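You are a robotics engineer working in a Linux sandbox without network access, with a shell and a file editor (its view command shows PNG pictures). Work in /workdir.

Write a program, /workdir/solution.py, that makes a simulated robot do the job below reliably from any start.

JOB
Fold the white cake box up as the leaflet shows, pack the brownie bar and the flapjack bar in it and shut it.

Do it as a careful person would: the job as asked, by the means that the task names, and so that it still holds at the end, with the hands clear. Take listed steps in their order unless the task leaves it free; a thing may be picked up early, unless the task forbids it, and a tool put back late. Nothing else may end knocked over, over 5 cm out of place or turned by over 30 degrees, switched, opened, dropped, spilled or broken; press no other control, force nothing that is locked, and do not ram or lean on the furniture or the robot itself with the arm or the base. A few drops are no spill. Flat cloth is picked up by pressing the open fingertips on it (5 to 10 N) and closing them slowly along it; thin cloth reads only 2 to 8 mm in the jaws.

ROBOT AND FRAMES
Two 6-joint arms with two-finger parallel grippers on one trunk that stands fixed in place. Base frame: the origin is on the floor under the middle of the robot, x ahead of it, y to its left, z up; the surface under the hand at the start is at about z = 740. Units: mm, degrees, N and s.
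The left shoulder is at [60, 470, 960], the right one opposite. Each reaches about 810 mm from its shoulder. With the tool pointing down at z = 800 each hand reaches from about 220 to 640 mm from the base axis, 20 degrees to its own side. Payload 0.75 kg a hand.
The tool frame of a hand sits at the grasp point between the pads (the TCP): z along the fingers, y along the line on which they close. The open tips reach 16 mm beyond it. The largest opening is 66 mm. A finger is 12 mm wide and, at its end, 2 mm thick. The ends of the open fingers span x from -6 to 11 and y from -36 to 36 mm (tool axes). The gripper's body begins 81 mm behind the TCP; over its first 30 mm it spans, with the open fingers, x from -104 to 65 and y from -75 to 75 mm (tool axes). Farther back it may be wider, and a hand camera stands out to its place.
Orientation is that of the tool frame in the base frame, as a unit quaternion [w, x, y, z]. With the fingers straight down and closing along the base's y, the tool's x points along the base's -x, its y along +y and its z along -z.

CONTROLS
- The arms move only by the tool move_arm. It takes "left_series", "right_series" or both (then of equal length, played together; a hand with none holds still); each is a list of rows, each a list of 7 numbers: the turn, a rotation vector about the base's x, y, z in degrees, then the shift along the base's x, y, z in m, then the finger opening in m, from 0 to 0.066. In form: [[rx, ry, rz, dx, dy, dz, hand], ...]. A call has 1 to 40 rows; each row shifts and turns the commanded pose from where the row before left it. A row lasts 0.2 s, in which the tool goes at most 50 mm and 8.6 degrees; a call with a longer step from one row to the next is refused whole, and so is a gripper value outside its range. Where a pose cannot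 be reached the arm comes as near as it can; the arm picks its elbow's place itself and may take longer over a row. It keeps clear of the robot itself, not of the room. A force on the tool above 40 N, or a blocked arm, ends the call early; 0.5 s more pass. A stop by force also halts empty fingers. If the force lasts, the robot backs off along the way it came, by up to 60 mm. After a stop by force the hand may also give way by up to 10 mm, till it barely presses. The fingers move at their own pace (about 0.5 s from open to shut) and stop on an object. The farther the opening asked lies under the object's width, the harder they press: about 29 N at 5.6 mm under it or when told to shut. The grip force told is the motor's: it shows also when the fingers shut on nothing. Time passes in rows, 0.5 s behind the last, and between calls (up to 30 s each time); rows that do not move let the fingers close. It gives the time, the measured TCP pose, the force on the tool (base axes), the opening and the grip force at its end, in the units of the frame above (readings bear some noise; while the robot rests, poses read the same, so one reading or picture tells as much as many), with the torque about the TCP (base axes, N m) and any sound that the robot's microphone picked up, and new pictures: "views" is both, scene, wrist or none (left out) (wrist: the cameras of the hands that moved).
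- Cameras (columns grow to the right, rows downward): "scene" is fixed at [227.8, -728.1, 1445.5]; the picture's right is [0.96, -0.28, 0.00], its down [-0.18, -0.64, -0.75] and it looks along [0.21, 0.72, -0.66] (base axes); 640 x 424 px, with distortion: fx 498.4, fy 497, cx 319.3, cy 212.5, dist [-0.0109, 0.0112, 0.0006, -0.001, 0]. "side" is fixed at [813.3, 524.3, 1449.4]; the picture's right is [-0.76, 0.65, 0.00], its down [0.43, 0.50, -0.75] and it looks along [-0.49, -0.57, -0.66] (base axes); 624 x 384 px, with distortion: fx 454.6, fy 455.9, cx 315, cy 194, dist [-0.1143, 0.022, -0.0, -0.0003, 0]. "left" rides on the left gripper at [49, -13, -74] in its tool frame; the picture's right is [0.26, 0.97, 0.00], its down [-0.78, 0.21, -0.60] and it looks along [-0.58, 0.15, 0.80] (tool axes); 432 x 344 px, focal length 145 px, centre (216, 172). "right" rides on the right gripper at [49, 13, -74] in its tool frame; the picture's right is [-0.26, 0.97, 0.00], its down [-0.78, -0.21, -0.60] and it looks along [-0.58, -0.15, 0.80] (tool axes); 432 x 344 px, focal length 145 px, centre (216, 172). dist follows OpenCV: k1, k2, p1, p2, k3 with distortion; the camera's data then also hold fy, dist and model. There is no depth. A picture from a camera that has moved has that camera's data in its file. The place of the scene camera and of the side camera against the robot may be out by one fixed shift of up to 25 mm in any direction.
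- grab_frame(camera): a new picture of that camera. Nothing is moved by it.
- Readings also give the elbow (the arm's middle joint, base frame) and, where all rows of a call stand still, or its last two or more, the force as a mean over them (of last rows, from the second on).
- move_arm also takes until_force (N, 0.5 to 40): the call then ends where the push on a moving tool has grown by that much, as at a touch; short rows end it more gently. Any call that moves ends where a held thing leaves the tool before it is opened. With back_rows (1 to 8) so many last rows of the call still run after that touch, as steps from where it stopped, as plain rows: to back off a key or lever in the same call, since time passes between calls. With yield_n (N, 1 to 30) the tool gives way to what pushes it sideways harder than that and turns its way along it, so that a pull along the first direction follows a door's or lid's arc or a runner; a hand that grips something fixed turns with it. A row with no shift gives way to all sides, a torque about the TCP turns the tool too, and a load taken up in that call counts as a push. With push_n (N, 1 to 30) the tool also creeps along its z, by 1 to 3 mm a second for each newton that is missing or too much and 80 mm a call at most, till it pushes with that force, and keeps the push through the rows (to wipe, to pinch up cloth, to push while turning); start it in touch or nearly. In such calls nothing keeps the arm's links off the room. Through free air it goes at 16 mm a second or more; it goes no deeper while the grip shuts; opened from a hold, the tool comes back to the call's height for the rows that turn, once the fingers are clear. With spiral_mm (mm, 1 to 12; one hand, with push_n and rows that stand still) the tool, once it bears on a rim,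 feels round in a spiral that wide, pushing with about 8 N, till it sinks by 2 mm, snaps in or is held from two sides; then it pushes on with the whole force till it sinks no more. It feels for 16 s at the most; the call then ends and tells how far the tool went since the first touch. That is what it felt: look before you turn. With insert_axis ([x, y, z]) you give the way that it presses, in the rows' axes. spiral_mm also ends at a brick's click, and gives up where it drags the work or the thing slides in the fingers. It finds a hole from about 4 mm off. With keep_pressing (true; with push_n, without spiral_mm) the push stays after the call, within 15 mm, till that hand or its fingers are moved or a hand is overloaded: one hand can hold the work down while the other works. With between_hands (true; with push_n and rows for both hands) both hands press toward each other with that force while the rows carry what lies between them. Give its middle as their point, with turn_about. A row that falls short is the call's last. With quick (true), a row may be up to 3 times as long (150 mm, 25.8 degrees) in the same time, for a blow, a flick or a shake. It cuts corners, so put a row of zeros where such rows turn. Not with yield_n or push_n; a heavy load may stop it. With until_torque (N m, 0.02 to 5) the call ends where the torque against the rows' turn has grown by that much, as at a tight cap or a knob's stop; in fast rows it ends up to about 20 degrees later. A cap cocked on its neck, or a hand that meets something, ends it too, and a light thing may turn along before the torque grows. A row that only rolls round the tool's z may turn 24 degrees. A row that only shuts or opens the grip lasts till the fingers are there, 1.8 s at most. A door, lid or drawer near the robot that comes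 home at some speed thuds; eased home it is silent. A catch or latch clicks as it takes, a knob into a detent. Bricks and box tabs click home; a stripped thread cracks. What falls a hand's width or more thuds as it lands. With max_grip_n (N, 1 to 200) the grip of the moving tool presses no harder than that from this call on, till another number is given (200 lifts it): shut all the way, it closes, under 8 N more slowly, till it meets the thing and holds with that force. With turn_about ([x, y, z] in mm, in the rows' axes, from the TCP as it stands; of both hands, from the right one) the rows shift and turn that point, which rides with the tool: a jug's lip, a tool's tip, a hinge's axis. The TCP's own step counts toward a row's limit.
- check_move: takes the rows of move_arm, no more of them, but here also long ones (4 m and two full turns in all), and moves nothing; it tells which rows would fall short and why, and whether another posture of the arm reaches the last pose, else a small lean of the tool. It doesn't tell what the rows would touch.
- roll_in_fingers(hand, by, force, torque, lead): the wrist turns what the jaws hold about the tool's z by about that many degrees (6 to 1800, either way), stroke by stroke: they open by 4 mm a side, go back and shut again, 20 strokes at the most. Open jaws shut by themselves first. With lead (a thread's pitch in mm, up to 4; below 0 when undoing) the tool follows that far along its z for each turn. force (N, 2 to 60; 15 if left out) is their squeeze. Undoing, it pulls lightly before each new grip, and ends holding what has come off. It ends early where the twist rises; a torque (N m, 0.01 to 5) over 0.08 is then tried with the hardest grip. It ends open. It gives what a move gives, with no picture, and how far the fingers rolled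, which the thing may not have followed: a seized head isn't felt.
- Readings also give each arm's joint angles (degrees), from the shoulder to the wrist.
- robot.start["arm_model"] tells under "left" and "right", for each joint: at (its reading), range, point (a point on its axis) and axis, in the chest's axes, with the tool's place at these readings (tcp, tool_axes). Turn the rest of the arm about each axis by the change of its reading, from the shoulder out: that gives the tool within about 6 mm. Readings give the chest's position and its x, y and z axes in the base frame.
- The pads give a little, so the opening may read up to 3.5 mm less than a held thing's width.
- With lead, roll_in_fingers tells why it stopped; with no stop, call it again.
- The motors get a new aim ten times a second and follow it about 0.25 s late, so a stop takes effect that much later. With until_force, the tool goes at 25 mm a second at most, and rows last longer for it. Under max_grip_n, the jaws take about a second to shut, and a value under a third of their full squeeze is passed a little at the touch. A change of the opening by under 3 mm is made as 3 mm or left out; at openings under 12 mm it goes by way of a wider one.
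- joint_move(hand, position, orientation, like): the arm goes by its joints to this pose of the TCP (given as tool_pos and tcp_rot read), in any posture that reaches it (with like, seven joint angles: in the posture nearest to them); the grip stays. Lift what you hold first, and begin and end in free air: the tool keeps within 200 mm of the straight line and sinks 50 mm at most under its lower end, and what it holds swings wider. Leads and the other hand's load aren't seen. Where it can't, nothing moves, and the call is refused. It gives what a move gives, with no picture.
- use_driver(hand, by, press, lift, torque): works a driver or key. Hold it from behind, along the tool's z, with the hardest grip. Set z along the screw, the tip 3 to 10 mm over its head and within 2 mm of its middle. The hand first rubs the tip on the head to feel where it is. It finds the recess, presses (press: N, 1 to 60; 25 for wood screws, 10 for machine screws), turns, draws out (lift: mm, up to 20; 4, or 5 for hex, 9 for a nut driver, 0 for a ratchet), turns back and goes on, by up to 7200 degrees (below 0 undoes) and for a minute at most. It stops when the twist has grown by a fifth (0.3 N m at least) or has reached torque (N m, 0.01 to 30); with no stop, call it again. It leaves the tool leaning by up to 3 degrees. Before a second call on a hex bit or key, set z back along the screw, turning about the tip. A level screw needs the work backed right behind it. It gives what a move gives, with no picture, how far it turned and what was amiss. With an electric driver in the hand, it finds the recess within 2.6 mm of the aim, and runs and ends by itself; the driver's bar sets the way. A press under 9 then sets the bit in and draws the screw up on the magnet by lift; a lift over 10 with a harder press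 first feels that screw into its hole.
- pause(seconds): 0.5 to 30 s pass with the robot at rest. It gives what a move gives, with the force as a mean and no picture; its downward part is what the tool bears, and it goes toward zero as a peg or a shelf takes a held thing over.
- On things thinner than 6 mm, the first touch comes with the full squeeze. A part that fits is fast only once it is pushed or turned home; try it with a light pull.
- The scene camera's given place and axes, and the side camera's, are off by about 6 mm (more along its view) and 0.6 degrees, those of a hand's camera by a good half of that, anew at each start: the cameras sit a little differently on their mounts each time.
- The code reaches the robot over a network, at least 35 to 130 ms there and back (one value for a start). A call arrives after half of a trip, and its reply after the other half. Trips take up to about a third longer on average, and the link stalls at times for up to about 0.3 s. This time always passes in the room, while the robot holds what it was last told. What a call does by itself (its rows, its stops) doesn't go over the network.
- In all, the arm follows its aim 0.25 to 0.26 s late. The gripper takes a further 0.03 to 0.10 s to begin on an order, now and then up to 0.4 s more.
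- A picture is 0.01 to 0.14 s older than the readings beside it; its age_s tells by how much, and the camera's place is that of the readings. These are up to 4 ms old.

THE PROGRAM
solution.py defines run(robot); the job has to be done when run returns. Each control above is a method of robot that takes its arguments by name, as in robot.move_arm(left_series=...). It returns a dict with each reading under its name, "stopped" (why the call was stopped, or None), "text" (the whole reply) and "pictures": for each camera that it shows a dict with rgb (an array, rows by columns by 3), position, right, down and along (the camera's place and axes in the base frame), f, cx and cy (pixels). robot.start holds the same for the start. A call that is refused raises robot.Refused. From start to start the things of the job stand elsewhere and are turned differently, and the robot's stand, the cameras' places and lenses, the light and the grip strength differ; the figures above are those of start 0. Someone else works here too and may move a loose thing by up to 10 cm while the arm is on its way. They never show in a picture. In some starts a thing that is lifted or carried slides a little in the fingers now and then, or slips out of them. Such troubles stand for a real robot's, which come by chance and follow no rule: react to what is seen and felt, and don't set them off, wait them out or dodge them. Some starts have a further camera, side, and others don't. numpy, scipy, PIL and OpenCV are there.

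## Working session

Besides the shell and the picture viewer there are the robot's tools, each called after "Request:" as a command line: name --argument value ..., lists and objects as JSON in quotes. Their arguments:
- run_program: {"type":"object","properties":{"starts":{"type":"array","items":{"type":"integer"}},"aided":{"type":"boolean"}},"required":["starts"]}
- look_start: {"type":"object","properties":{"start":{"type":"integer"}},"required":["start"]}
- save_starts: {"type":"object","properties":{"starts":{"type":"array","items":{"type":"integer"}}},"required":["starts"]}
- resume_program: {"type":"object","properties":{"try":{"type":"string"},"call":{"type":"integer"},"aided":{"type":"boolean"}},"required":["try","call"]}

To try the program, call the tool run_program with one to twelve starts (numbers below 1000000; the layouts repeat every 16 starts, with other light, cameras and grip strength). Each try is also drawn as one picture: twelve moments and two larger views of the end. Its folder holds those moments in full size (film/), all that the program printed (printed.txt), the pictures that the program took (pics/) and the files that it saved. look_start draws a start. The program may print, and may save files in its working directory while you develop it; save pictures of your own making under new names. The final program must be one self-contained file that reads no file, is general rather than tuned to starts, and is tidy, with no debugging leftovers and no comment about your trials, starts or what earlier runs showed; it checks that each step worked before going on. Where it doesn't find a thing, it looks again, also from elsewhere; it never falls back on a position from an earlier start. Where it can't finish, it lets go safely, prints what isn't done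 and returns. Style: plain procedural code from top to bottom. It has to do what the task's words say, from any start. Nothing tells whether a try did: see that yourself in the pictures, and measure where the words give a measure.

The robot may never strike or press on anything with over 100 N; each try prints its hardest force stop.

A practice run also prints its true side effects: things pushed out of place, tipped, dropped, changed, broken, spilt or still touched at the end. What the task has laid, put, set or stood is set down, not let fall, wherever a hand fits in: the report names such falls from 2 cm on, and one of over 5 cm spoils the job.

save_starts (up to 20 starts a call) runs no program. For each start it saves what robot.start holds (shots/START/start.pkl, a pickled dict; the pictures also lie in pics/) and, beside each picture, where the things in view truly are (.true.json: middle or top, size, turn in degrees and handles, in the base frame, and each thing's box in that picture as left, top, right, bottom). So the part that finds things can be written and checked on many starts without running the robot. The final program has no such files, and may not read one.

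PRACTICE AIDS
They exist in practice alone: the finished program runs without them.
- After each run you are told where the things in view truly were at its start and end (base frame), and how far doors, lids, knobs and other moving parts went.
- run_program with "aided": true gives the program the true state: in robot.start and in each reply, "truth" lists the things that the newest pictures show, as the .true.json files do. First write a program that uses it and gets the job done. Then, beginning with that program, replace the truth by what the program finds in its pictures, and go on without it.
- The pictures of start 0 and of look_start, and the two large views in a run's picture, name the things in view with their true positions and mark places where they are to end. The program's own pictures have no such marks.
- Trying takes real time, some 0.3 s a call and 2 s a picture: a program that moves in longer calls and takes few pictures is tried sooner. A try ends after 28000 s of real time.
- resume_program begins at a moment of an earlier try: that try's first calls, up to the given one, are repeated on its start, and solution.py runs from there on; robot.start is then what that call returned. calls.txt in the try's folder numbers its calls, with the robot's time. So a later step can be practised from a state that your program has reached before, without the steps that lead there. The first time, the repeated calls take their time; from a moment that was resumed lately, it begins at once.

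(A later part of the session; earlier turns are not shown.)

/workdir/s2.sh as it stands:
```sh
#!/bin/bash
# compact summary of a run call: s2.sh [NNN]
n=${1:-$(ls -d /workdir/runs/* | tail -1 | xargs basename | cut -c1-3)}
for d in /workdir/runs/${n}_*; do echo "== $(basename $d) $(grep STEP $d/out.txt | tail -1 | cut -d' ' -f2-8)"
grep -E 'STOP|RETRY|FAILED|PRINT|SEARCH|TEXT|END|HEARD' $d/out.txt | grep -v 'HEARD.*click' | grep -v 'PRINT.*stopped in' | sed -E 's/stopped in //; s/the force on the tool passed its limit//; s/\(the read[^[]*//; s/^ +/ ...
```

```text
truly, parts that move: white cake box right side turns from 90 (shut) to 0 (open) degrees: -0 at the start, -0 to 156.9 on the way, 90.1 at the end; white cake box right back ear turns from 90 (shut) to 0 (open) degrees: 0 at the start, -65.5 to 157.5 on the way, 91.2 at the end; white cake box right front ear turns from 90 (shut) to 0 (open) degrees: -0 at the start, -65.6 to 148.1 on the way, 89.6 at the end; white cake box back wall turns from 90 (shut) to 0 (open) degrees: -0 at the start, -0.5 to 90.5 on the way, 87.8 at the end; white cake box front wall turns from 90 (shut) to 0 (open) degrees: -0 at the start, -0.1 to 90.5 on the way, 89.5 at the end; white cake box inner wall turns from 90 (shut) to 0 (open) degrees: -0 at the start, -0 to 114.6 on the way, 91.8 at the end; white cake box wall top turns from 90 (shut) to 0 (open) degrees: -0 at the start, -0 to 93 on the way, 87.4 at the end; white cake box left side turns from 90 (shut) to 0 (open) degrees: -0 at the start, -0 to 158 on the way, 89.3 at the end

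start 17: the program ran to its end; ended at 1113 s after 607 calls; force stops 0; side effects: none; picture: runs/076_start17/film.png
truly, at the start (base frame, mm): white cake box middle [371.0, -75.0, 741.0], turned -154.0 degrees; brownie bar middle [486.0, 333.0, 749.0], turned 47.0 degrees; white cake box inside top [372.0, -77.0, 743.0], turned -154.0 degrees; flapjack bar middle [413.0, 185.0, 749.0], turned 79.0 degrees; white cake box back wall middle [420.0, -177.0, 741.0], turned to -0.0 degrees (shut 90.0, open 0.0); white cake box left side middle [468.0, -28.0, 741.0], turned to -0.0 degrees (shut 90.0, open 0.0); white cake box left back ear middle [517.0, -129.0, 741.0], turned to 0.0 degrees (shut 90.0, open 0.0); white cake box right side middle [274.0, -122.0, 741.0], turned to -0.0 degrees (shut 90.0, open 0.0); white cake box right back ear middle [323.0, -224.0, 741.0], turned to 0.0 degrees (shut 90.0, open 0.0); white cake box lid middle [468.0, -274.0, 741.0], turned to 0.0 degrees (shut 90.0, open 0.0); white cake box front wall middle [322.0, 27.0, 741.0], turned to -0.0 degrees (shut 90.0, open 0.0); white cake box left lid wing middle [557.0, -235.0, 741.0], turned to 0.0 degrees (shut 90.0, open 0.0); white cake box left front ear middle [419.0, 73.0, 741.0], turned to -0.0 degrees (shut 90.0, open 0.0); white cake box wall top middle [309.0, 54.0, 741.0], turned to -0.0 degrees (shut 90.0, open 0.0); white cake box inner wall middle [296.0, 80.0, 741.0], turned to -0.0 degrees (shut 90.0, open 0.0); white cake box right lid wing middle [381.0, -320.0, 741.0], turned to 0.0 degrees (shut 90.0, open 0.0)
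truly, at the end (base frame, mm): white cake box middle [390.0, 101.0, 741.0], turned 179.0 degrees; brownie bar middle [486.0, 333.0, 749.0], turned 47.0 degrees; white cake box inside top [390.0, 99.0, 743.0], turned 179.0 degrees; flapjack bar middle [368.0, 315.0, 749.0], turned 90.0 degrees; white cake box wall top middle [391.0, 184.0, 795.0], turned to 87.3 degrees (shut 90.0, open 0.0); white cake box right front ear middle [339.0, 184.0, 768.0], turned to 89.6 degrees (shut 90.0, open 0.0); white cake box front wall middle [391.0, 187.0, 768.0], turned to 89.5 degrees (shut 90.0, open 0.0); white cake box lid flap middle [388.0, -122.0, 918.0], turned to 70.8 degrees (shut 90.0, open 0.0); white cake box inner wall middle [391.0, 180.0, 769.0], turned to 92.0 degrees (shut 90.0, open 0.0); white cake box lid middle [388.0, -80.0, 838.0], turned to 7.8 degrees (shut 90.0, open 0.0); white cake box right lid wing middle [312.0, -66.0, 854.0], turned to 92.9 degrees (shut 90.0, open 0.0); white cake box right side middle [309.0, 101.0, 768.0], turned to 90.5 degrees (shut 90.0, open 0.0); white cake box left lid wing middle [462.0, -67.0, 854.0], turned to 98.4 degrees (shut 90.0, open 0.0); white cake box left side middle [471.0, 100.0, 768.0], turned to 91.3 degrees (shut 90.0, open 0.0); white cake box right back ear middle [337.0, 18.0, 768.0], turned to 90.1 degrees (shut 90.0, open 0.0); white cake box left back ear middle [441.0, 19.0, 767.0], turned to 93.5 degrees (shut 90.0, open 0.0)
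truly, parts that move: white cake box back wall turns from 90 (shut) to 0 (open) degrees: -0 at the start, -1.1 to 90.5 on the way, 41.1 at the end; white cake box left side turns from 90 (shut) to 0 (open) degrees: -0 at the start, -0 to 158 on the way, 91.3 at the end; white cake box left back ear turns from 90 (shut) to 0 (open) degrees: 0 at the start, -68.6 to 161.1 on the way, 93.5 at the end; white cake box right side turns from 90 (shut) to 0 (open) degrees: -0 at the start, -0 to 157.8 on the way, 90.5 at the end; white cake box right back ear turns from 90 (shut) to 0 (open) degrees: 0 at the start, -68.2 to 157.9 on the way, 90.1 at the end; white cake box lid turns from 90 (shut) to 0 (open) degrees: 0 at the start, -0.2 to 21.1 on the way, 7.8 at the end; white cake box front wall turns from 90 (shut) to 0 (open) degrees: -0 at the start, -0.1 to 90.5 on the way, 89.5 at the end; white cake box left lid wing turns from 90 (shut) to 0 (open) degrees: 0 at the start, 0 to 165.4 on the way, 98.4 at the end

start 35: the program ran to its end; ended at 1095 s after 587 calls; force stops 0; side effects: none; picture: runs/076_start35/film.png
truly, at the start (base frame, mm): white cake box middle [361.0, -89.0, 741.0], turned -163.0 degrees; brownie bar middle [331.0, 212.0, 749.0], turned 78.0 degrees; white cake box inside top [361.0, -91.0, 743.0], turned -163.0 degrees; flapjack bar middle [466.0, 150.0, 749.0], turned 61.0 degrees; white cake box back wall middle [393.0, -197.0, 741.0], turned to -0.0 degrees (shut 90.0, open 0.0); white cake box right back ear middle [290.0, -228.0, 741.0], turned to 0.0 degrees (shut 90.0, open 0.0); white cake box left back ear middle [497.0, -166.0, 741.0], turned to 0.0 degrees (shut 90.0, open 0.0); white cake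 box lid middle [424.0, -301.0, 741.0], turned to 0.0 degrees (shut 90.0, open 0.0); white cake box right side middle [257.0, -120.0, 741.0], turned to -0.0 degrees (shut 90.0, open 0.0); white cake box left side middle [464.0, -58.0, 741.0], turned to -0.0 degrees (shut 90.0, open 0.0); white cake box right lid wing middle [332.0, -332.0, 741.0], turned to 0.0 degrees (shut 90.0, open 0.0); white cake box left lid wing middle [519.0, -276.0, 741.0], turned to 0.0 degrees (shut 90.0, open 0.0); white cake box front wall middle [328.0, 20.0, 741.0], turned to -0.0 degrees (shut 90.0, open 0.0); white cake box inner wall middle [311.0, 76.0, 741.0], turned to -0.0 degrees (shut 90.0, open 0.0); white cake box right front ear middle [225.0, -12.0, 741.0], turned to -0.0 degrees (shut 90.0, open 0.0); white cake box wall top middle [320.0, 48.0, 741.0], turned to -0.0 degrees (shut 90.0, open 0.0)
truly, at the end (base frame, mm): white cake box middle [402.0, 100.0, 741.0], turned 180.0 degrees; brownie bar middle [405.0, 118.0, 752.0], turned 90.0 degrees; white cake box inside top [402.0, 98.0, 743.0], turned 180.0 degrees; flapjack bar middle [401.0, 54.0, 752.0], turned 90.0 degrees; white cake box wall top middle [402.0, 183.0, 795.0], turned to 88.8 degrees (shut 90.0, open 0.0); white cake box right front ear middle [350.0, 183.0, 768.0], turned to 89.6 degrees (shut 90.0, open 0.0); white cake box front wall middle [402.0, 187.0, 768.0], turned to 89.5 degrees (shut 90.0, open 0.0); white cake box inner wall middle [402.0, 180.0, 768.0], turned to 91.7 degrees (shut 90.0, open 0.0); white cake box lid flap middle [402.0, 176.0, 770.0], turned to 85.3 degrees (shut 90.0, open 0.0); white cake box left front ear middle [454.0, 183.0, 768.0], turned to 89.6 degrees (shut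 90.0, open 0.0); white cake box lid middle [402.0, 93.0, 793.0], turned to 93.2 degrees (shut 90.0, open 0.0); white cake box right side middle [320.0, 100.0, 768.0], turned to 90.4 degrees (shut 90.0, open 0.0); white cake box right lid wing middle [326.0, 96.0, 773.0], turned to 93.8 degrees (shut 90.0, open 0.0); white cake box left lid wing middle [475.0, 96.0, 773.0], turned to 100.0 degrees (shut 90.0, open 0.0); white cake box left side middle [483.0, 99.0, 768.0], turned to 90.7 degrees (shut 90.0, open 0.0); white cake box right back ear middle [349.0, 17.0, 768.0], turned to 89.5 degrees (shut 90.0, open 0.0)
truly, parts that move: white cake box back wall turns from 90 (shut) to 0 (open) degrees: -0 at the start, -1 to 90.5 on the way, 87.7 at the end; white cake box right back ear turns from 90 (shut) to 0 (open) degrees: 0 at the start, -65.1 to 158.8 on the way, 89.5 at the end; white cake box left back ear turns from 90 (shut) to 0 (open) degrees: 0 at the start, -68.4 to 159.2 on the way, 89.5 at the end; white cake box lid turns from 90 (shut) to 0 (open) degrees: 0 at the start, -0.1 to 93.2 on the way, 93.2 at the end; white cake box right side turns from 90 (shut) to 0 (open) degrees: -0 at the start, -0 to 156.8 on the way, 90.4 at the end; white cake box left side turns from 90 (shut) to 0 (open) degrees: -0 at the start, -0 to 158 on the way, 90.7 at the end; white cake box right lid wing turns from 90 (shut) to 0 (open) degrees: 0 at the start, 0 to 158.3 on the way, 93.8 at the end; white cake box left lid wing turns from 90 (shut) to 0 (open) degrees: 0 at the start, 0 to 169 on the way, 100 at the end

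start 36: the program ran to its end; ended at 1100 s after 591 calls; force stops 0; side effects: none; picture: runs/076_start36/film.png
truly, at the start (base frame, mm): white cake box middle [449.0, -41.0, 741.0], turned 150.0 degrees; brownie bar middle [270.0, 239.0, 749.0], turned -120.0 degrees; white cake box inside top [448.0, -42.0, 743.0], turned 150.0 degrees; flapjack bar middle [476.0, 199.0, 749.0], turned 111.0 degrees; white cake box right front ear middle [412.0, 111.0, 741.0], turned to -0.0 degrees (shut 90.0, open 0.0); white cake box right side middle [356.0, 13.0, 741.0], turned to -0.0 degrees (shut 90.0, open 0.0); white cake box inner wall middle [535.0, 109.0, 741.0], turned to -0.0 degrees (shut 90.0, open 0.0); white cake box wall top middle [521.0, 83.0, 741.0], turned to -0.0 degrees (shut 90.0, open 0.0); white cake box front wall middle [506.0, 58.0, 741.0], turned to -0.0 degrees (shut 90.0, open 0.0); white cake box right back ear middle [300.0, -84.0, 741.0], turned to 0.0 degrees (shut 90.0, open 0.0); white cake box back wall middle [393.0, -139.0, 741.0], turned to -0.0 degrees (shut 90.0, open 0.0); white cake box right lid wing middle [253.0, -187.0, 741.0], turned to 0.0 degrees (shut 90.0, open 0.0); white cake box lid middle [339.0, -233.0, 741.0], turned to 0.0 degrees (shut 90.0, open 0.0); white cake box left front ear middle [599.0, 3.0, 741.0], turned to -0.0 degrees (shut 90.0, open 0.0); white cake box left back ear middle [487.0, -192.0, 741.0], turned to 0.0 degrees (shut 90.0, open 0.0); white cake box left side middle [543.0, -95.0, 741.0], turned to -0.0 degrees (shut 90.0, open 0.0)
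truly, at the end (base frame, mm): white cake box middle [399.0, 89.0, 741.0], turned -180.0 degrees; brownie bar middle [397.0, 109.0, 752.0], turned -90.0 degrees; flapjack bar middle [403.0, 46.0, 752.0], turned 88.0 degrees; white cake box wall top middle [399.0, 172.0, 794.0], turned to 90.9 degrees (shut 90.0, open 0.0); white cake box front wall middle [399.0, 176.0, 768.0], turned to 89.5 degrees (shut 90.0, open 0.0); white cake box lid flap middle [399.0, 164.0, 775.0], turned to 88.1 degrees (shut 90.0, open 0.0); white cake box inner wall middle [399.0, 168.0, 768.0], turned to 88.3 degrees (shut 90.0, open 0.0); white cake box left front ear middle [450.0, 172.0, 767.0], turned to 89.6 degrees (shut 90.0, open 0.0); white cake box lid middle [399.0, 82.0, 796.0], turned to 91.6 degrees (shut 90.0, open 0.0); white cake box right lid wing middle [323.0, 85.0, 775.0], turned to 93.6 degrees (shut 90.0, open 0.0); white cake box right side middle [317.0, 89.0, 768.0], turned to 89.9 degrees (shut 90.0, open 0.0); white cake box left lid wing middle [472.0, 85.0, 775.0], turned to 99.8 degrees (shut 90.0, open 0.0); white cake box left side middle [480.0, 89.0, 768.0], turned to 91.3 degrees (shut 90.0, open 0.0); white cake box right back ear middle [347.0, 6.0, 768.0], turned to 90.1 degrees (shut 90.0, open 0.0); white cake box back wall middle [399.0, 1.0, 768.0], turned to 87.7 degrees (shut 90.0, open 0.0); white cake box left back ear middle [450.0, 6.0, 767.0], turned to 91.4 degrees (shut 90.0, open 0.0)
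truly, parts that move: white cake box right front ear turns from 90 (shut) to 0 (open) degrees: -0 at the start, -62.4 to 150.4 on the way, 89.6 at the end; white cake box right side turns from 90 (shut) to 0 (open) degrees: -0 at the start, -0 to 155.9 on the way, 89.9 at the end; white cake box inner wall turns from 90 (shut) to 0 (open) degrees: -0 at the start, -0 to 117.5 on the way, 88.3 at the end; white cake box wall top turns from 90 (shut) to 0 (open) degrees: -0 at the start, -0 to 97.5 on the way, 90.9 at the end; white cake box front wall turns from 90 (shut) to 0 (open) degrees: -0 at the start, -0.1 to 90.6 on the way, 89.5 at the end; white cake box right back ear turns from 90 (shut) to 0 (open) degrees: 0 at the start, -62.3 to 157.8 on the way, 90.1 at the end; white cake box back wall turns from 90 (shut) to 0 (open) degrees: -0 at the start, -1.3 to 90.5 on the way, 87.7 at the end; white cake box right lid wing turns from 90 (shut) to 0 (open) degrees: 0 at the start, 0 to 157.4 on the way, 93.6 at the end

start 37: the program ran to its end; ended at 788 s after 443 calls; force stops 2, the hardest at 46 N; side effects: none; picture: runs/076_start37/film.png
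truly, at the start (base frame, mm): white cake box middle [409.0, -111.0, 741.0], turned -175.0 degrees; brownie bar middle [314.0, 228.0, 749.0], turned 164.0 degrees; white cake box inside top [410.0, -112.0, 743.0], turned -175.0 degrees; flapjack bar middle [477.0, 253.0, 749.0], turned 139.0 degrees; white cake box right front ear middle [292.0, -7.0, 741.0], turned to -0.0 degrees (shut 90.0, open 0.0); white cake box right side middle [302.0, -120.0, 741.0], turned to -0.0 degrees (shut 90.0, open 0.0); white cake box front wall middle [400.0, 2.0, 741.0], turned to -0.0 degrees (shut 90.0, open 0.0); white cake box wall top middle [397.0, 32.0, 741.0], turned to -0.0 degrees (shut 90.0, open 0.0); white cake box inner wall middle [395.0, 61.0, 741.0], turned to -0.0 degrees (shut 90.0, open 0.0); white cake box right back ear middle [311.0, -232.0, 741.0], turned to 0.0 degrees (shut 90.0, open 0.0); white cake box back wall middle [419.0, -223.0, 741.0], turned to -0.0 degrees (shut 90.0, open 0.0); white cake box left front ear middle [508.0, 11.0, 741.0], turned to -0.0 degrees (shut 90.0, open 0.0); white cake box left side middle [517.0, -101.0, 741.0], turned to -0.0 degrees (shut 90.0, open 0.0); white cake box right lid wing middle [331.0, -343.0, 741.0], turned to 0.0 degrees (shut 90.0, open 0.0); white cake box left back ear middle [527.0, -214.0, 741.0], turned to 0.0 degrees (shut 90.0, open 0.0); white cake box lid middle [428.0, -331.0, 741.0], turned to 0.0 degrees (shut 90.0, open 0.0)
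truly, at the end (base frame, mm): white cake box middle [408.0, -68.0, 742.0], turned -178.0 degrees; brownie bar middle [408.0, 344.0, 749.0], turned 90.0 degrees; white cake box inside top [408.0, -70.0, 743.0], turned -178.0 degrees; flapjack bar middle [526.0, 315.0, 749.0], turned 92.0 degrees; white cake box right lid wing middle [318.0, -296.0, 742.0], turned to 0.0 degrees (shut 90.0, open 0.0); white cake box lid flap middle [420.0, -392.0, 742.0], turned to 0.0 degrees (shut 90.0, open 0.0); white cake box lid middle [416.0, -289.0, 741.0], turned to 0.0 degrees (shut 90.0, open 0.0); white cake box right back ear middle [359.0, -156.0, 767.0], turned to 84.8 degrees (shut 90.0, open 0.0); white cake box back wall middle [412.0, -181.0, 742.0], turned to 0.0 degrees (shut 90.0, open 0.0); white cake box left lid wing middle [513.0, -289.0, 742.0], turned to 0.0 degrees (shut 90.0, open 0.0); white cake box left back ear middle [462.0, -150.0, 767.0], turned to 88.7 degrees (shut 90.0, open 0.0); white cake box inner wall middle [401.0, 104.0, 746.0], turned to 10.7 degrees (shut 90.0, open 0.0); white cake box right side middle [327.0, -71.0, 768.0], turned to 91.2 degrees (shut 90.0, open 0.0); white cake box wall top middle [402.0, 75.0, 742.0], turned to -0.0 degrees (shut 90.0, open 0.0); white cake box left side middle [488.0, -65.0, 768.0], turned to 91.9 degrees (shut 90.0, open 0.0); white cake box front wall middle [404.0, 45.0, 742.0], turned to -0.0 degrees (shut 90.0, open 0.0)
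truly, parts that move: white cake box right front ear turns from 90 (shut) to 0 (open) degrees: -0 at the start, -67.8 to 147.7 on the way, 86.8 at the end; white cake box right side turns from 90 (shut) to 0 (open) degrees: -0 at the start, -0 to 157.6 on the way, 91.2 at the end; white cake box front wall turns from 90 (shut) to 0 (open) degrees: -0 at the start, -0.1 to 0.4 on the way, -0 at the end; white cake box wall top turns from 90 (shut) to 0 (open) degrees: -0 at the start, -0.6 to 5.5 on the way, -0 at the end; white cake box inner wall turns from 90 (shut) to 0 (open) degrees: -0 at the start, -0 to 29.9 on the way, 10.7 at the end; white cake box right back ear turns from 90 (shut) to 0 (open) degrees: 0 at the start, -67.8 to 157.8 on the way, 84.8 at the end; white cake box back wall turns from 90 (shut) to 0 (open) degrees: -0 at the start, -1.6 to -0 on the way, 0 at the end; white cake box left front ear turns from 90 (shut) to 0 (open) degrees: -0 at the start, -72.8 to 152.6 on the way, 89.7 at the end

start 23: the program ran to its end; ended at 1211 s after 648 calls; force stops 0; side effects: none; picture: runs/076_start23/film.png
truly, at the start (base frame, mm): white cake box middle [342.0, -123.0, 741.0], turned -152.0 degrees; brownie bar middle [281.0, 207.0, 749.0], turned -78.0 degrees; white cake box inside top [343.0, -125.0, 743.0], turned -152.0 degrees; flapjack bar middle [452.0, 204.0, 749.0], turned 167.0 degrees; white cake box front wall middle [289.0, -23.0, 741.0], turned to -0.0 degrees (shut 90.0, open 0.0); white cake box left side middle [438.0, -73.0, 741.0], turned to -0.0 degrees (shut 90.0, open 0.0); white cake box right side middle [246.0, -173.0, 741.0], turned to -0.0 degrees (shut 90.0, open 0.0); white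 cake box back wall middle [394.0, -223.0, 741.0], turned to -0.0 degrees (shut 90.0, open 0.0); white cake box wall top middle [276.0, 4.0, 741.0], turned to -0.0 degrees (shut 90.0, open 0.0); white cake box left front ear middle [386.0, 27.0, 741.0], turned to -0.0 degrees (shut 90.0, open 0.0); white cake box right front ear middle [194.0, -73.0, 741.0], turned to -0.0 degrees (shut 90.0, open 0.0); white cake box inner wall middle [262.0, 30.0, 741.0], turned to -0.0 degrees (shut 90.0, open 0.0); white cake box left back ear middle [490.0, -173.0, 741.0], turned to 0.0 degrees (shut 90.0, open 0.0); white cake box right back ear middle [298.0, -273.0, 741.0], turned to 0.0 degrees (shut 90.0, open 0.0); white cake box lid middle [444.0, -319.0, 741.0], turned to 0.0 degrees (shut 90.0, open 0.0); white cake box left lid wing middle [532.0, -277.0, 741.0], turned to 0.0 degrees (shut 90.0, open 0.0)
truly, at the end (base frame, mm): white cake box middle [394.0, 101.0, 741.0], turned -180.0 degrees; brownie bar middle [394.0, 123.0, 752.0], turned -90.0 degrees; white cake box inside top [394.0, 100.0, 743.0], turned -180.0 degrees; flapjack bar middle [393.0, 58.0, 752.0], turned -90.0 degrees; white cake box wall top middle [394.0, 185.0, 795.0], turned to 88.1 degrees (shut 90.0, open 0.0); white cake box front wall middle [394.0, 188.0, 768.0], turned to 89.5 degrees (shut 90.0, open 0.0); white cake box lid flap middle [394.0, 177.0, 775.0], turned to 88.2 degrees (shut 90.0, open 0.0); white cake box inner wall middle [394.0, 181.0, 769.0], turned to 91.1 degrees (shut 90.0, open 0.0); white cake box left front ear middle [446.0, 185.0, 767.0], turned to 89.6 degrees (shut 90.0, open 0.0); white cake box lid middle [394.0, 94.0, 796.0], turned to 91.5 degrees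 (shut 90.0, open 0.0); white cake box right lid wing middle [319.0, 98.0, 775.0], turned to 93.9 degrees (shut 90.0, open 0.0); white cake box right side middle [313.0, 101.0, 768.0], turned to 90.3 degrees (shut 90.0, open 0.0); white cake box left lid wing middle [468.0, 98.0, 775.0], turned to 98.9 degrees (shut 90.0, open 0.0); white cake box left side middle [475.0, 101.0, 768.0], turned to 91.3 degrees (shut 90.0, open 0.0); white cake box right back ear middle [342.0, 18.0, 768.0], turned to 90.3 degrees (shut 90.0, open 0.0); white cake box back wall middle [394.0, 14.0, 768.0], turned to 87.7 degrees (shut 90.0, open 0.0)
truly, parts that move: white cake box front wall turns from 90 (shut) to 0 (open) degrees: -0 at the start, -0.1 to 90.5 on the way, 89.5 at the end; white cake box left side turns from 90 (shut) to 0 (open) degrees: -0 at the start, -0 to 159.1 on the way, 91.3 at the end; white cake box right side turns from 90 (shut) to 0 (open) degrees: -0 at the start, -0 to 158.1 on the way, 90.3 at the end; white cake box back wall turns from 90 (shut) to 0 (open) degrees: -0 at the start, -1.5 to 90.5 on the way, 87.7 at the end; white cake box wall top turns from 90 (shut) to 0 (open) degrees: -0 at the start, -0 to 97.3 on the way, 88.1 at the end; white cake box left front ear turns from 90 (shut) to 0 (open) degrees: -0 at the start, -72.5 to 150.8 on the way, 89.6 at the end; white cake box right front ear turns from 90 (shut) to 0 (open) degrees: -0 at the start, -69.4 to 147.9 on the way, 89.6 at the end; white cake box inner wall turns from 90 (shut) to 0 (open) degrees: -0 at the start, -0.1 to 113.2 on the way, 91.1 at the end

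start 24: the program ran to its end; ended at 1119 s after 577 calls; force stops 0; side effects: none; picture: runs/076_start24/film.png
truly, at the start (base frame, mm): white cake box middle [388.0, -192.0, 741.0], turned -165.0 degrees; brownie bar middle [341.0, 130.0, 749.0], turned 17.0 degrees; white cake box inside top [388.0, -193.0, 743.0], turned -165.0 degrees; flapjack bar middle [462.0, 174.0, 749.0], turned 159.0 degrees; white cake box inner wall middle [344.0, -25.0, 741.0], turned to -0.0 degrees (shut 90.0, open 0.0); white cake box right side middle [283.0, -219.0, 741.0], turned to -0.0 degrees (shut 90.0, open 0.0); white cake box back wall middle [416.0, -301.0, 741.0], turned to -0.0 degrees (shut 90.0, open 0.0); white cake box wall top middle [352.0, -53.0, 741.0], turned to -0.0 degrees (shut 90.0, open 0.0); white cake box right back ear middle [312.0, -328.0, 741.0], turned to 0.0 degrees (shut 90.0, open 0.0); white cake box front wall middle [359.0, -82.0, 741.0], turned to -0.0 degrees (shut 90.0, open 0.0); white cake box right front ear middle [255.0, -110.0, 741.0], turned to -0.0 degrees (shut 90.0, open 0.0); white cake box left side middle [493.0, -164.0, 741.0], turned to -0.0 degrees (shut 90.0, open 0.0); white cake box left front ear middle [464.0, -56.0, 741.0], turned to -0.0 degrees (shut 90.0, open 0.0); white cake box left back ear middle [521.0, -273.0, 741.0], turned to 0.0 degrees (shut 90.0, open 0.0); white cake box lid middle [444.0, -406.0, 741.0], turned to 0.0 degrees (shut 90.0, open 0.0); white cake box right lid wing middle [350.0, -434.0, 741.0], turned to 0.0 degrees (shut 90.0, open 0.0)
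truly, at the end (base frame, mm): white cake box middle [392.0, 95.0, 741.0], turned 179.0 degrees; brownie bar middle [393.0, 114.0, 752.0], turned 88.0 degrees; white cake box inside top [392.0, 93.0, 743.0], turned 179.0 degrees; flapjack bar middle [395.0, 52.0, 752.0], turned 89.0 degrees; white cake box wall top middle [394.0, 179.0, 795.0], turned to 88.1 degrees (shut 90.0, open 0.0); white cake box right front ear middle [342.0, 180.0, 768.0], turned to 89.6 degrees (shut 90.0, open 0.0); white cake box front wall middle [394.0, 182.0, 768.0], turned to 89.5 degrees (shut 90.0, open 0.0); white cake box inner wall middle [394.0, 175.0, 769.0], turned to 92.4 degrees (shut 90.0, open 0.0); white cake box lid flap middle [394.0, 171.0, 770.0], turned to 85.5 degrees (shut 90.0, open 0.0); white cake box left front ear middle [446.0, 177.0, 767.0], turned to 89.6 degrees (shut 90.0, open 0.0); white cake box lid middle [392.0, 88.0, 793.0], turned to 93.0 degrees (shut 90.0, open 0.0); white cake box right side middle [311.0, 97.0, 768.0], turned to 90.4 degrees (shut 90.0, open 0.0); white cake box right lid wing middle [317.0, 93.0, 773.0], turned to 95.1 degrees (shut 90.0, open 0.0); white cake box left lid wing middle [466.0, 90.0, 773.0], turned to 99.5 degrees (shut 90.0, open 0.0); white cake box left side middle [473.0, 93.0, 768.0], turned to 91.2 degrees (shut 90.0, open 0.0); white cake box right back ear middle [339.0, 13.0, 768.0], turned to 89.5 degrees (shut 90.0, open 0.0)
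truly, parts that move: white cake box inner wall turns from 90 (shut) to 0 (open) degrees: -0 at the start, -0 to 119 on the way, 92.4 at the end; white cake box right side turns from 90 (shut) to 0 (open) degrees: -0 at the start, -0 to 156.4 on the way, 90.4 at the end; white cake box back wall turns from 90 (shut) to 0 (open) degrees: -0 at the start, -1.5 to 90.5 on the way, 87.7 at the end; white cake box wall top turns from 90 (shut) to 0 (open) degrees: -0 at the start, -0 to 97.5 on the way, 88.1 at the end; white cake box right back ear turns from 90 (shut) to 0 (open) degrees: 0 at the start, -63.8 to 157.2 on the way, 89.5 at the end; white cake box front wall turns from 90 (shut) to 0 (open) degrees: -0 at the start, -0.1 to 90.5 on the way, 89.5 at the end; white cake box right front ear turns from 90 (shut) to 0 (open) degrees: -0 at the start, -63.9 to 149.5 on the way, 89.6 at the end; white cake box left side turns from 90 (shut) to 0 (open) degrees: -0 at the start, -0 to 159.2 on the way, 91.2 at the end

start 27: the program ran to its end; ended at 1092 s after 587 calls; force stops 0; side effects: none; picture: runs/076_start27/film.png
truly, at the start (base frame, mm): white cake box middle [358.0, -59.0, 741.0], turned 158.0 degrees; brownie bar middle [312.0, 265.0, 749.0], turned 131.0 degrees; white cake box inside top [358.0, -61.0, 743.0], turned 158.0 degrees; flapjack bar middle [596.0, 224.0, 749.0], turned 161.0 degrees; white cake box right side middle [258.0, -18.0, 741.0], turned to -0.0 degrees (shut 90.0, open 0.0); white cake box right back ear middle [216.0, -122.0, 741.0], turned to 0.0 degrees (shut 90.0, open 0.0); white cake box back wall middle [315.0, -164.0, 741.0], turned to -0.0 degrees (shut 90.0, open 0.0); white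 cake box inner wall middle [424.0, 100.0, 741.0], turned to -0.0 degrees (shut 90.0, open 0.0); white cake box right front ear middle [301.0, 86.0, 741.0], turned to -0.0 degrees (shut 90.0, open 0.0); white cake box front wall middle [402.0, 45.0, 741.0], turned to -0.0 degrees (shut 90.0, open 0.0); white cake box left side middle [459.0, -101.0, 741.0], turned to -0.0 degrees (shut 90.0, open 0.0); white cake box wall top middle [413.0, 73.0, 741.0], turned to -0.0 degrees (shut 90.0, open 0.0); white cake box left back ear middle [416.0, -205.0, 741.0], turned to 0.0 degrees (shut 90.0, open 0.0); white cake box right lid wing middle [183.0, -230.0, 741.0], turned to 0.0 degrees (shut 90.0, open 0.0); white cake box lid middle [274.0, -264.0, 741.0], turned to -0.0 degrees (shut 90.0, open 0.0); white cake box left front ear middle [501.0, 3.0, 741.0], turned to -0.0 degrees (shut 90.0, open 0.0)
truly, at the end (base frame, mm): white cake box middle [393.0, 103.0, 741.0], turned 180.0 degrees; brownie bar middle [394.0, 121.0, 752.0], turned 90.0 degrees; white cake box inside top [393.0, 101.0, 743.0], turned 180.0 degrees; flapjack bar middle [391.0, 61.0, 752.0], turned 89.0 degrees; white cake box wall top middle [394.0, 186.0, 794.0], turned to 90.5 degrees (shut 90.0, open 0.0); white cake box right front ear middle [341.0, 186.0, 768.0], turned to 89.6 degrees (shut 90.0, open 0.0); white cake box front wall middle [394.0, 189.0, 768.0], turned to 89.5 degrees (shut 90.0, open 0.0); white cake box inner wall middle [394.0, 182.0, 768.0], turned to 88.7 degrees (shut 90.0, open 0.0); white cake box lid flap middle [394.0, 178.0, 772.0], turned to 87.5 degrees (shut 90.0, open 0.0); white cake box left front ear middle [446.0, 186.0, 768.0], turned to 89.6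 degrees (shut 90.0, open 0.0); white cake box lid middle [393.0, 96.0, 794.0], turned to 92.2 degrees (shut 90.0, open 0.0); white cake box right lid wing middle [318.0, 100.0, 774.0], turned to 94.6 degrees (shut 90.0, open 0.0); white cake box right side middle [311.0, 103.0, 768.0], turned to 89.5 degrees (shut 90.0, open 0.0); white cake box left lid wing middle [467.0, 99.0, 774.0], turned to 97.9 degrees (shut 90.0, open 0.0); white cake box left side middle [475.0, 102.0, 768.0], turned to 89.5 degrees (shut 90.0, open 0.0); white cake box right back ear middle [340.0, 20.0, 768.0], turned to 90.9 degrees (shut 90.0, open 0.0)
truly, parts that move: white cake box right side turns from 90 (shut) to 0 (open) degrees: -0 at the start, -0 to 155.3 on the way, 89.5 at the end; white cake box right back ear turns from 90 (shut) to 0 (open) degrees: 0 at the start, -60.2 to 157 on the way, 90.9 at the end; white cake box back wall turns from 90 (shut) to 0 (open) degrees: -0 at the start, -0.5 to 90.5 on the way, 87.8 at the end; white cake box inner wall turns from 90 (shut) to 0 (open) degrees: -0 at the start, -0 to 113.9 on the way, 88.7 at the end; white cake box right front ear turns from 90 (shut) to 0 (open) degrees: -0 at the start, -60.3 to 149.4 on the way, 89.6 at the end; white cake box front wall turns from 90 (shut) to 0 (open) degrees: -0 at the start, -0.1 to 90.6 on the way, 89.5 at the end; white cake box left side turns from 90 (shut) to 0 (open) degrees: -0 at the start, -0 to 156.5 on the way, 89.5 at the end; white cake box wall top turns from 90 (shut) to 0 (open) degrees: -0 at the start, -0.1 to 92.3 on the way, 90.5 at the end
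```

```bash
cd /workdir; ./s2.sh
```

```text
== 076_start17 26 pack brownie 22 FAILED call 601
RETRY bring_blank 1
RETRY lift_flap RW 1
RETRY lift_flap RW 2
RETRY lift_flap RW 3
RETRY lift_flap RW 4
RETRY lift_flap LW 1
RETRY pack brownie 22 1
RETRY pack brownie 22 2
RETRY pack brownie 22 3
RETRY pack brownie 22 4
RETRY pack brownie 22 5
RETRY pack brownie 22 6
STEP 26 pack brownie 22 FAILED call 601 t=1102 cpu=4 peak 17 l pack:1300>overlook:794>travel:321 | 
END RS=90 LS=91 RFE=90 LFE=90 RBE=90 LBE=94 FW=90 WT=87 IW=92 BW=41 LID=8 RW=93 LW=98 LF=71 [ 92. 234.   9.] [-26. 214.   9.]
== 076_start23 28 shut ok call 648 t=1210 cpu=2
RETRY bring_blank 1
RETRY lift_flap RS 1
RETRY lift_flap RW 1
RETRY lift_flap LW 1
RETRY lift_flap LF 1
END RS=90 LS=91 RFE=90 LFE=90 RBE=90 LBE=92 FW=90 WT=88 IW=91 BW=88 LID=92 RW=94 LW=99 LF=88 [ 0. 22. 12.] [ -1. -43.  12.]
== 076_start24 28 shut ok call 577 t=1118 cpu=2
RETRY bring_blank 1
END RS=90 LS=91 RFE=90 LFE=90 RBE=90 LBE=90 FW=90 WT=88 IW=92 BW=41 LID=93 RW=95 LW=100 LF=86 [ 1. 19. 12.] [  4. -43.  12.]
== 076_start27 28 shut ok call 587 t=1091 cpu=2
RETRY bring_blank 1
RETRY lift_flap RW 1
END RS=90 LS=90 RFE=90 LFE=90 RBE=91 LBE=94 FW=90 WT=90 IW=89 BW=41 LID=92 RW=95 LW=98 LF=88 [ 1. 18. 12.] [ -2. -42.  12.]
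== 076_start32 28 shut ok call 586 t=1092 cpu=2
RETRY bring_blank 1
RETRY lift_flap RW 1
RETRY lift_flap LF 1
END RS=90 LS=89 RFE=90 LFE=90 RBE=91 LBE=94 FW=90 WT=87 IW=92 BW=88 LID=91 RW=94 LW=100 LF=88 [ 3. 21. 12.] [ -1. -42.  12.]
== 076_start35 28 shut ok call 587 t=1093 cpu=2
RETRY bring_blank 1
RETRY lift_flap RW 1
END RS=90 LS=91 RFE=90 LFE=90 RBE=90 LBE=90 FW=90 WT=89 IW=92 BW=41 LID=93 RW=94 LW=100 LF=85 [ 3. 18. 12.] [ -1. -46.  12.]
== 076_start36 28 shut ok call 591 t=1098 cpu=2
RETRY bring_blank 1
RETRY lift_flap RW 1
END RS=90 LS=91 RFE=90 LFE=90 RBE=90 LBE=91 FW=90 WT=91 IW=88 BW=88 LID=92 RW=94 LW=100 LF=88 [-2. 20. 12.] [  4. -43.  12.]
== 076_start37 14 lift_flap IW FAILED call 437 t=778
STOP 229 fold_ear:1084 row 7 (right hand):  at 40 N [ 6. -7. -1.] [-5. -4.  1.]
SEARCH [393.9 -19.4   1.9] -> [413.9 -55.4   3.1]
RETRY fold_ear -1 1 1
PRINT Cut short: the left hand can't reach [410. 100. 771.]
SEARCH [414.8 -56.    2.9] -> [414.8 -56.    2.9]
RETRY lift_flap IW 1
PRINT Cut short: the left hand can't reach [412.  95. 771.]
SEARCH [416.3 -61.7   2.8] -> [416.3 -65.7   2.8]
RETRY lift_flap IW 1
PRINT Cut short: the left hand can't reach [413.  93. 771.]
SEARCH [416.6 -63.3   2.7] -> [416.6 -63.3   2.7]
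RETRY lift_flap IW 2
PRINT Cut short: the left hand can't reach [413.  96. 771.]
SEARCH [416.8 -62.3   2.7] -> [416.8 -66.3   2.7]
RETRY lift_flap IW 3
PRINT Cut short: the left hand can't reach [413.  90. 771.]
SEARCH [417.1 -65.1   2.7] -> [417.1 -65.1   2.7]
RETRY lift_flap IW 4
STOP 387 lift_flap:1006 row 6 (left hand):  at 46 N [ 3. -4.  1.] [-3.  1. -1.]
SEARCH [417.7 -64.8   2.6] -> [417.7 -64.8   2.6]
RETRY lift_flap IW 5
PRINT Cut short: the left hand can't reach [414.  94. 771.]
SEARCH [418.1 -62.4   2.6] -> [418.1 -70.4   2.6]
RETRY lift_flap IW 6
PRINT Cut short: the left hand can't reach [415.  92. 770.]
SEARCH [418.4 -66.1   2.5] -> [418.4 -70.1   2.5]
STEP 14 lift_flap IW FAILED call 437 t=778 cpu=7 peak 38 l lift_flap:998 | IW=11
END RS=91 LS=92 RFE=87 LFE=90 RBE=85 LBE=89 FW=-0 WT=-0 IW=11 BW=0 LID=0 RW=0 LW=0 LF=0 [ 14. 412.   9.] [131. 379.   9.]
== 076_start38 27 pack flapjack -40 FAILED call 704
PRINT Cut short: the flapjack bar is out of reach
SEARCH [ 422.4 -280.2  -38.4] -> [ 446.4 -316.2   -2.4]
RETRY bring_blank 1
RETRY bring_blank 2
RETRY bring_blank 3
RETRY bring_blank 4
RETRY lift_flap RW 1
TEXT 467 ['left hand out of reach, approached as far as the arm can: row 4 (row 4: joint 2 at its end (1 is at the shoulder); short by 5.0 mm and 1.0 
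PRINT Cut short: a row was out of reach
SEARCH [409.9  64.3   0. ] -> [405.9  84.3  -2.4]
RETRY raise_back 1
PRINT Cut short: the flapjack bar is out of reach
SEARCH [401.4  91.9  -3.1] -> [401.4  83.9  -3.1]
RETRY pack flapjack -40 1
PRINT Cut short: the flapjack bar is out of reach
SEARCH [401.6  91.6  -3.2] -> [401.6  83.6  -3.2]
RETRY pack flapjack -40 2
PRINT Cut short: the flapjack bar is out of reach
SEARCH [401.7  91.6  -3.2] -> [401.7  87.6  -3.2]
RETRY pack flapjack -40 3
PRINT Cut short: the flapjack bar is out of reach
SEARCH [401.5  91.5  -3.2] -> [401.5  87.5  -3.2]
RETRY pack flapjack -40 4
PRINT Cut short: the flapjack bar is out of reach
SEARCH [401.5  91.3  -3.2] -> [401.5  83.3  -3.2]
RETRY pack flapjack -40 5
PRINT Cut short: the flapjack bar is out of reach
SEARCH [401.7  91.4  -3.2] -> [401.7  83.4  -3.2]
RETRY pack flapjack -40 6
PRINT Cut short: the flapjack bar is out of reach
SEARCH [401.4  91.7  -3.2] -> [401.4  83.7  -3.2]
STEP 27 pack flapjack -40 FAILED call 704 t=1198 cpu=29 peak 14 l pack:1294>rest:726 | 
END RS=91 LS=91 RFE=90 LFE=90 RBE=90 LBE=90 FW=90 WT=88 IW=91 BW=41 LID=8 RW=94 LW=101 LF=69 [ 3. 21. 12.] [ 236. -111.    9.]
== 076_start57 28 shut ok call 580 t=1093 cpu=2
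RETRY bring_blank 1
RETRY lift_flap RW 1
END RS=90 LS=91 RFE=90 LFE=90 RBE=90 LBE=90 FW=90 WT=89 IW=90 BW=41 LID=92 RW=93 LW=101 LF=88 [-3. 21. 12.] [ -0. -41.  12.]
```

```bash
cd /workdir; sed -n '/STEP 25/,$p' runs/076_start17/out.txt | cut -c1-170 | head -24; echo ----; sed -n '1,/STEP 3/p' runs/076_start38/out.txt | cut -c1-190 | grep -v located | head -60
```

```text
STEP 25 stand_lid ok call 537 t=988 cpu=2 peak 21 l stand_lid:1269>rest:723>let_go:716 | 
  #541 located [391.6 100.3  -0.3] dbox [-1.6  0.7 -0.7] bare 0.016 | 
  #541 bar brownie 0.25 [488. 333.  46.] true [486.0, 333.0, 749.0] 47.00 0
  #542 bar brownie 0.68 [489. 334.  46.] true [486.0, 333.0, 749.0] 47.00 0
  plan ('left', array([489., 334.,  46.]), array([391.7, 122.3,  89.7]), (0, 0))
  #545 bar brownie 0.05 [494. 336.  44.] true [486.0, 333.0, 749.0] 47.00 0
  #546 bar brownie 0.00 [279.6  66.3 124. ] true [486.0, 333.0, 749.0] 47.00 0
  RETRY pack brownie 22 1
  #550 located [391.3 100.1  -0.3] dbox [-1.3  0.9 -0.7] bare 0.016 | BW=41
  #550 bar brownie 0.26 [489. 334.  44.] true [486.0, 333.0, 749.0] 47.00 0
  #551 bar brownie 0.67 [489. 334.  46.] true [486.0, 333.0, 749.0] 47.00 0
  plan ('left', array([489., 334.,  46.]), array([391.4, 122.1,  89.7]), (0, 0))
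  #554 bar brownie 0.03 [525. 271.  44.] true [486.0, 333.0, 749.0] 47.00 0
  #555 bar brownie 0.00 [280.3 105.1  44. ] true [486.0, 333.0, 749.0] 47.00 0
  RETRY pack brownie 22 2
  #559 located [391.8 100.7  -0.4] dbox [-1.8  0.3 -0.6] bare 0.016 | 
  #559 bar brownie 0.25 [488. 332.  46.] true [486.0, 333.0, 749.0] 47.00 0
  #560 bar brownie 0.67 [489. 334.  46.] true [486.0, 333.0, 749.0] 47.00 0
  plan ('left', array([489., 334.,  46.]), array([392. , 122.6,  89.6]), (0, 0))
  #563 bar brownie 0.03 [487. 328.  44.] true [486.0, 333.0, 749.0] 47.00 0
  #564 bar brownie 0.00 [291.8 154.7  44. ] true [486.0, 333.0, 749.0] 47.00 0
  RETRY pack brownie 22 3
  #568 located [391.9 100.7  -0.4] dbox [-1.9  0.3 -0.6] bare 0.016 | 
  #568 bar brownie 0.25 [488. 333.  46.] true [486.0, 333.0, 749.0] 47.00 0
----
  #13 bar brownie 0.62 [364.   6. 100.] true [363.0, 2.0, 749.0] 93.00 0
  #13 bar flapjack 0.65 [527. -24.  72.] true [526.0, -28.0, 749.0] 71.00 0
STEP 0 calibrate ok call 14 t=63 cpu=3 peak 20 l calibrate:739 | 
STEP 1 choose_places ok call 15 t=63 cpu=0 peak 0 l calibrate:739 |  [390. -70.   0.] [390. -15.   0.] [405.  60.   0.]
  #16 bar brownie 0.63 [364.   4.  94.] true [363.0, 2.0, 749.0] 93.00 0
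  #16 bar flapjack 0.64 [528. -23.  72.] true [526.0, -28.0, 749.0] 71.00 0
  plan ('left', array([364.,   4.,  94.]), array([520., 240.,  60.]), (0, 0))
  plan ('left', array([364.,   4.,  94.]), array([520., 240.,  60.]), (0, 0))
  #19 bar brownie 0.67 [362.   6.  94.] true [363.0, 2.0, 749.0] 93.00 0
  #22 grip carry_bar:865 40.60 7.70
  #28 bar brownie 0.42 [523. 238.  66.] true [523.0, 233.0, 749.0] 60.00 0
  #29 bar brownie 0.64 [521. 238.  62.] true [523.0, 233.0, 749.0] 60.00 0
  #29 bar flapjack 0.62 [528. -23.  72.] true [526.0, -28.0, 749.0] 71.00 0
  plan ('left', array([528., -23.,  72.]), array([580., 135.,  90.]), (0, 0.85))
  plan ('left', array([528., -23.,  72.]), array([580., 135.,  90.]), (0, 0.85))
  #32 bar flapjack 0.42 [620. -54.  74.] true [618.0, -59.0, 749.0] 71.00 0
  plan None
  PRINT Cut short: the flapjack bar is out of reach
  SEARCH [ 422.4 -280.2  -38.4] -> [ 446.4 -316.2   -2.4]
  RETRY bring_blank 1
  #42 bar brownie 0.44 [523. 238.  66.] true [523.0, 233.0, 749.0] 60.00 0
  #43 bar brownie 0.64 [521. 238.  62.] true [523.0, 233.0, 749.0] 60.00 0
  #43 bar flapjack 0.61 [620. -54.  72.] true [618.0, -59.0, 749.0] 71.00 0
  RETRY bring_blank 2
  #60 bar brownie 0.43 [523. 238.  62.] true [523.0, 233.0, 749.0] 60.00 0
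  #61 bar brownie 0.65 [521. 238.  62.] true [523.0, 233.0, 749.0] 60.00 0
  #61 bar flapjack 0.60 [630. -36.  50.] true [628.0, -41.0, 749.0] 49.00 0
  RETRY bring_blank 3
  #78 bar brownie 0.44 [524. 238.  62.] true [523.0, 233.0, 749.0] 60.00 0
  #79 bar brownie 0.65 [522. 238.  62.] true [523.0, 233.0, 749.0] 60.00 0
  #79 bar flapjack 0.64 [632. -33.  46.] true [630.0, -39.0, 749.0] 45.00 0
  RETRY bring_blank 4
  #97 bar brownie 0.45 [523. 239.  62.] true [523.0, 233.0, 749.0] 60.00 0
  #98 bar brownie 0.65 [522. 238.  62.] true [523.0, 233.0, 749.0] 60.00 0
  #98 bar flapjack 0.63 [632. -33.  46.] true [630.0, -39.0, 749.0] 45.00 0
STEP 2 bring_blank ok call 116 t=224 cpu=13 peak 23 l bring_blank:938>clear_bars:901>carry_bar:853 | 
  #137 bar brownie 0.43 [523. 237.  56.] true [523.0, 233.0, 749.0] 60.00 0
  #137 bar flapjack 0.65 [632. -33.  46.] true [630.0, -39.0, 749.0] 45.00 0
STEP 3 calibrate ok call 138 t=302 cpu=3 peak 29 l calibrate:739 | 
```

```bash
cd /workdir; sed -n '/STEP 9/,/STEP 13/p' runs/076_start37/out.txt | cut -c1-200; sed -n '/STEP 16/,/STEP 21/p' runs/076_start38/out.txt | cut -c1-170 | grep -v 'bar '
```

```text
STEP 9 fold_ear -1 -1 ok call 181 t=398 cpu=0 peak 24 l fold_ear:1085>dwell:269 | RS=89 RBE=93
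  #184 bar brownie 0.59 [418. 346.  90.] true [408.0, 344.0, 749.0] 90.00 0
  #184 bar flapjack 0.62 [536. 318.  92.] true [526.0, 315.0, 749.0] 92.00 0
  #189 located [399.9 -97.7   0.6] dbox [-10.9   0.7  -0.6] bare 0.017 | 
  #201 located [392.6 -19.    2.5] dbox [-10.6   1.   -0.5] bare 0.010 | 
STEP 10 draw_box left 100 ok call 202 t=436 cpu=1 peak 25 l draw_box:1095>hold:973>bear:256 | 
  #206 located [392.7 -18.8   2.5] dbox [-10.7   0.8  -0.5] bare 0.017 | 
  #215 located [393.7 -17.9   2.4] dbox [-10.7   0.9  -0.4] bare 0.018 | RBE=87 LBE=89
  #221 ear LFE 85/90
STEP 11 fold_ear 1 1 ok call 222 t=475 cpu=1 peak 27 r fold_ear:1079>hold:973>bear:256 | LS=91 LFE=90
  #226 located [393.9 -19.4   1.9] dbox [-10.9   0.4   0.1] bare 0.013 | 
  STOP 229 fold_ear:1084 stopped in row 7 (right hand): the force on the tool passed its limit at 40 N (the readings are [ 6. -7. -1.] [-5. -4.  1.]
  PRINT Cut short: stopped in row 7 (right hand): the force on the tool passed its limit at 40 N (the readings are from after the
  #233 grip back_off:1388 0.00 0.00
  SEARCH [393.9 -19.4   1.9] -> [413.9 -55.4   3.1]
  RETRY fold_ear -1 1 1
  #242 located [411.4 -55.5   3.8] dbox [-11.4   0.5   0.2] bare 0.021 | RS=88 RFE=48 RBE=85
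  #251 located [413.4 -55.1   3.7] dbox [-11.4   1.1   0.3] bare 0.022 | 
  #257 ear RFE 85/87
STEP 12 fold_ear -1 1 ok call 258 t=541 cpu=2 peak 26 r fold_ear:1083 | RS=91 RFE=87
  #262 located [414.8 -56.    2.9] dbox [-10.8   0.    0.1] bare 0.000 | 
  PRINT Cut short: the left hand can't reach [410. 100. 771.]
  #270 grip back_off:1388 0.00 19.60
  SEARCH [414.8 -56.    2.9] -> [414.8 -56.    2.9]
  RETRY lift_flap IW 1
  #279 located [414.5 -56.    2.9] dbox [-10.5   0.    0.1] bare 0.000 | 
STEP 13 lift_flap IW ok call 291 t=590 cpu=1 peak 34 l lift_flap:998 | IW=9
STEP 16 roll_front ok call 358 t=680 cpu=1 peak 33 l roll_front:1158>seat_tabs:1187 | 
  #365 located [392.7 -27.8  -1.3] dbox [-0.7 -2.2 -0.7] bare 0.000 | 
  #368 grip take_front:1206 8.60 18.10
  #377 located [404.1  59.5   0.4] dbox [ 0.9 -3.5 -0.4] bare 0.000 | 
STEP 17 shift_box ok call 378 t=709 cpu=1 peak 20 l shift_box:1213>take_front:1201>travel:321 | 
  #383 located [403.9  59.2   0.5] dbox [ 1.1 -3.2 -0.5] bare 0.000 | 
  RETRY lift_flap RW 1
  #395 located [404.8  60.5   0.5] dbox [ 0.2 -3.5 -0.5] bare 0.000 | RW=12
STEP 18 lift_flap RW ok call 404 t=744 cpu=0 peak 32 r lift_flap:1006 | RW=23
  #409 located [407.8  62.7   0.6] dbox [ 0.2 -2.7 -0.6] bare 0.000 | 
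STEP 19 lift_flap LW ok call 417 t=761 cpu=0 peak 32 r lift_flap:1006 | LW=18
  #422 located [408.2  62.3   0.3] dbox [ 0.8 -3.3 -0.3] bare 0.000 | 
STEP 20 lift_flap LF ok call 429 t=777 cpu=0 peak 30 r lift_flap:998 | LF=16
  #433 located [408.1  65.3   0.4] dbox [ 0.9 -3.3 -0.4] bare 0.000 | 
  #453 located [409.8  65.1   0.7] dbox [ 0.2 -5.1 -0.7] bare 0.008 BW 88/90 LID 20/18 | RBE=90 BW=90 LID=18 LF=18
  #462 located [409.9  64.3   0. ] dbox [ 0.1 -3.3 -1. ] bare 0.000 | BW=0 LID=1 LF=16
  TEXT 467 ['left hand out of reach, approached as far as the arm can: row 4 (row 4: joint 2 at its end (1 is at the shoulder); short by 5.0 mm and 1.0 degrees)']
  PRINT Cut short: a row was out of reach
  #469 grip back_off:1388 0.00 20.90
  SEARCH [409.9  64.3   0. ] -> [405.9  84.3  -2.4]
  RETRY raise_back 1
  #479 located [404.5  85.6  -2. ] dbox [ 0.5 -3.6 -1. ] bare 0.000 LF 14/17 | 
  #483 located [404.5  85.7  -2. ] dbox [ 0.5 -3.7 -1. ] bare 0.000 | 
  #503 located [409.   84.8  -2.6] dbox [-2.  -3.8 -0.4] bare 0.004 BW 89/90 LID 21/19 | BW=90 LID=19
  #512 located [408.3  84.9  -3.1] dbox [-2.3 -3.9  0.1] bare 0.000 | BW=-0 LID=1
STEP 21 raise_back ok call 519 t=924 cpu=4 peak 38 l raise_back:1257>hold:973>bear:256 | 
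```

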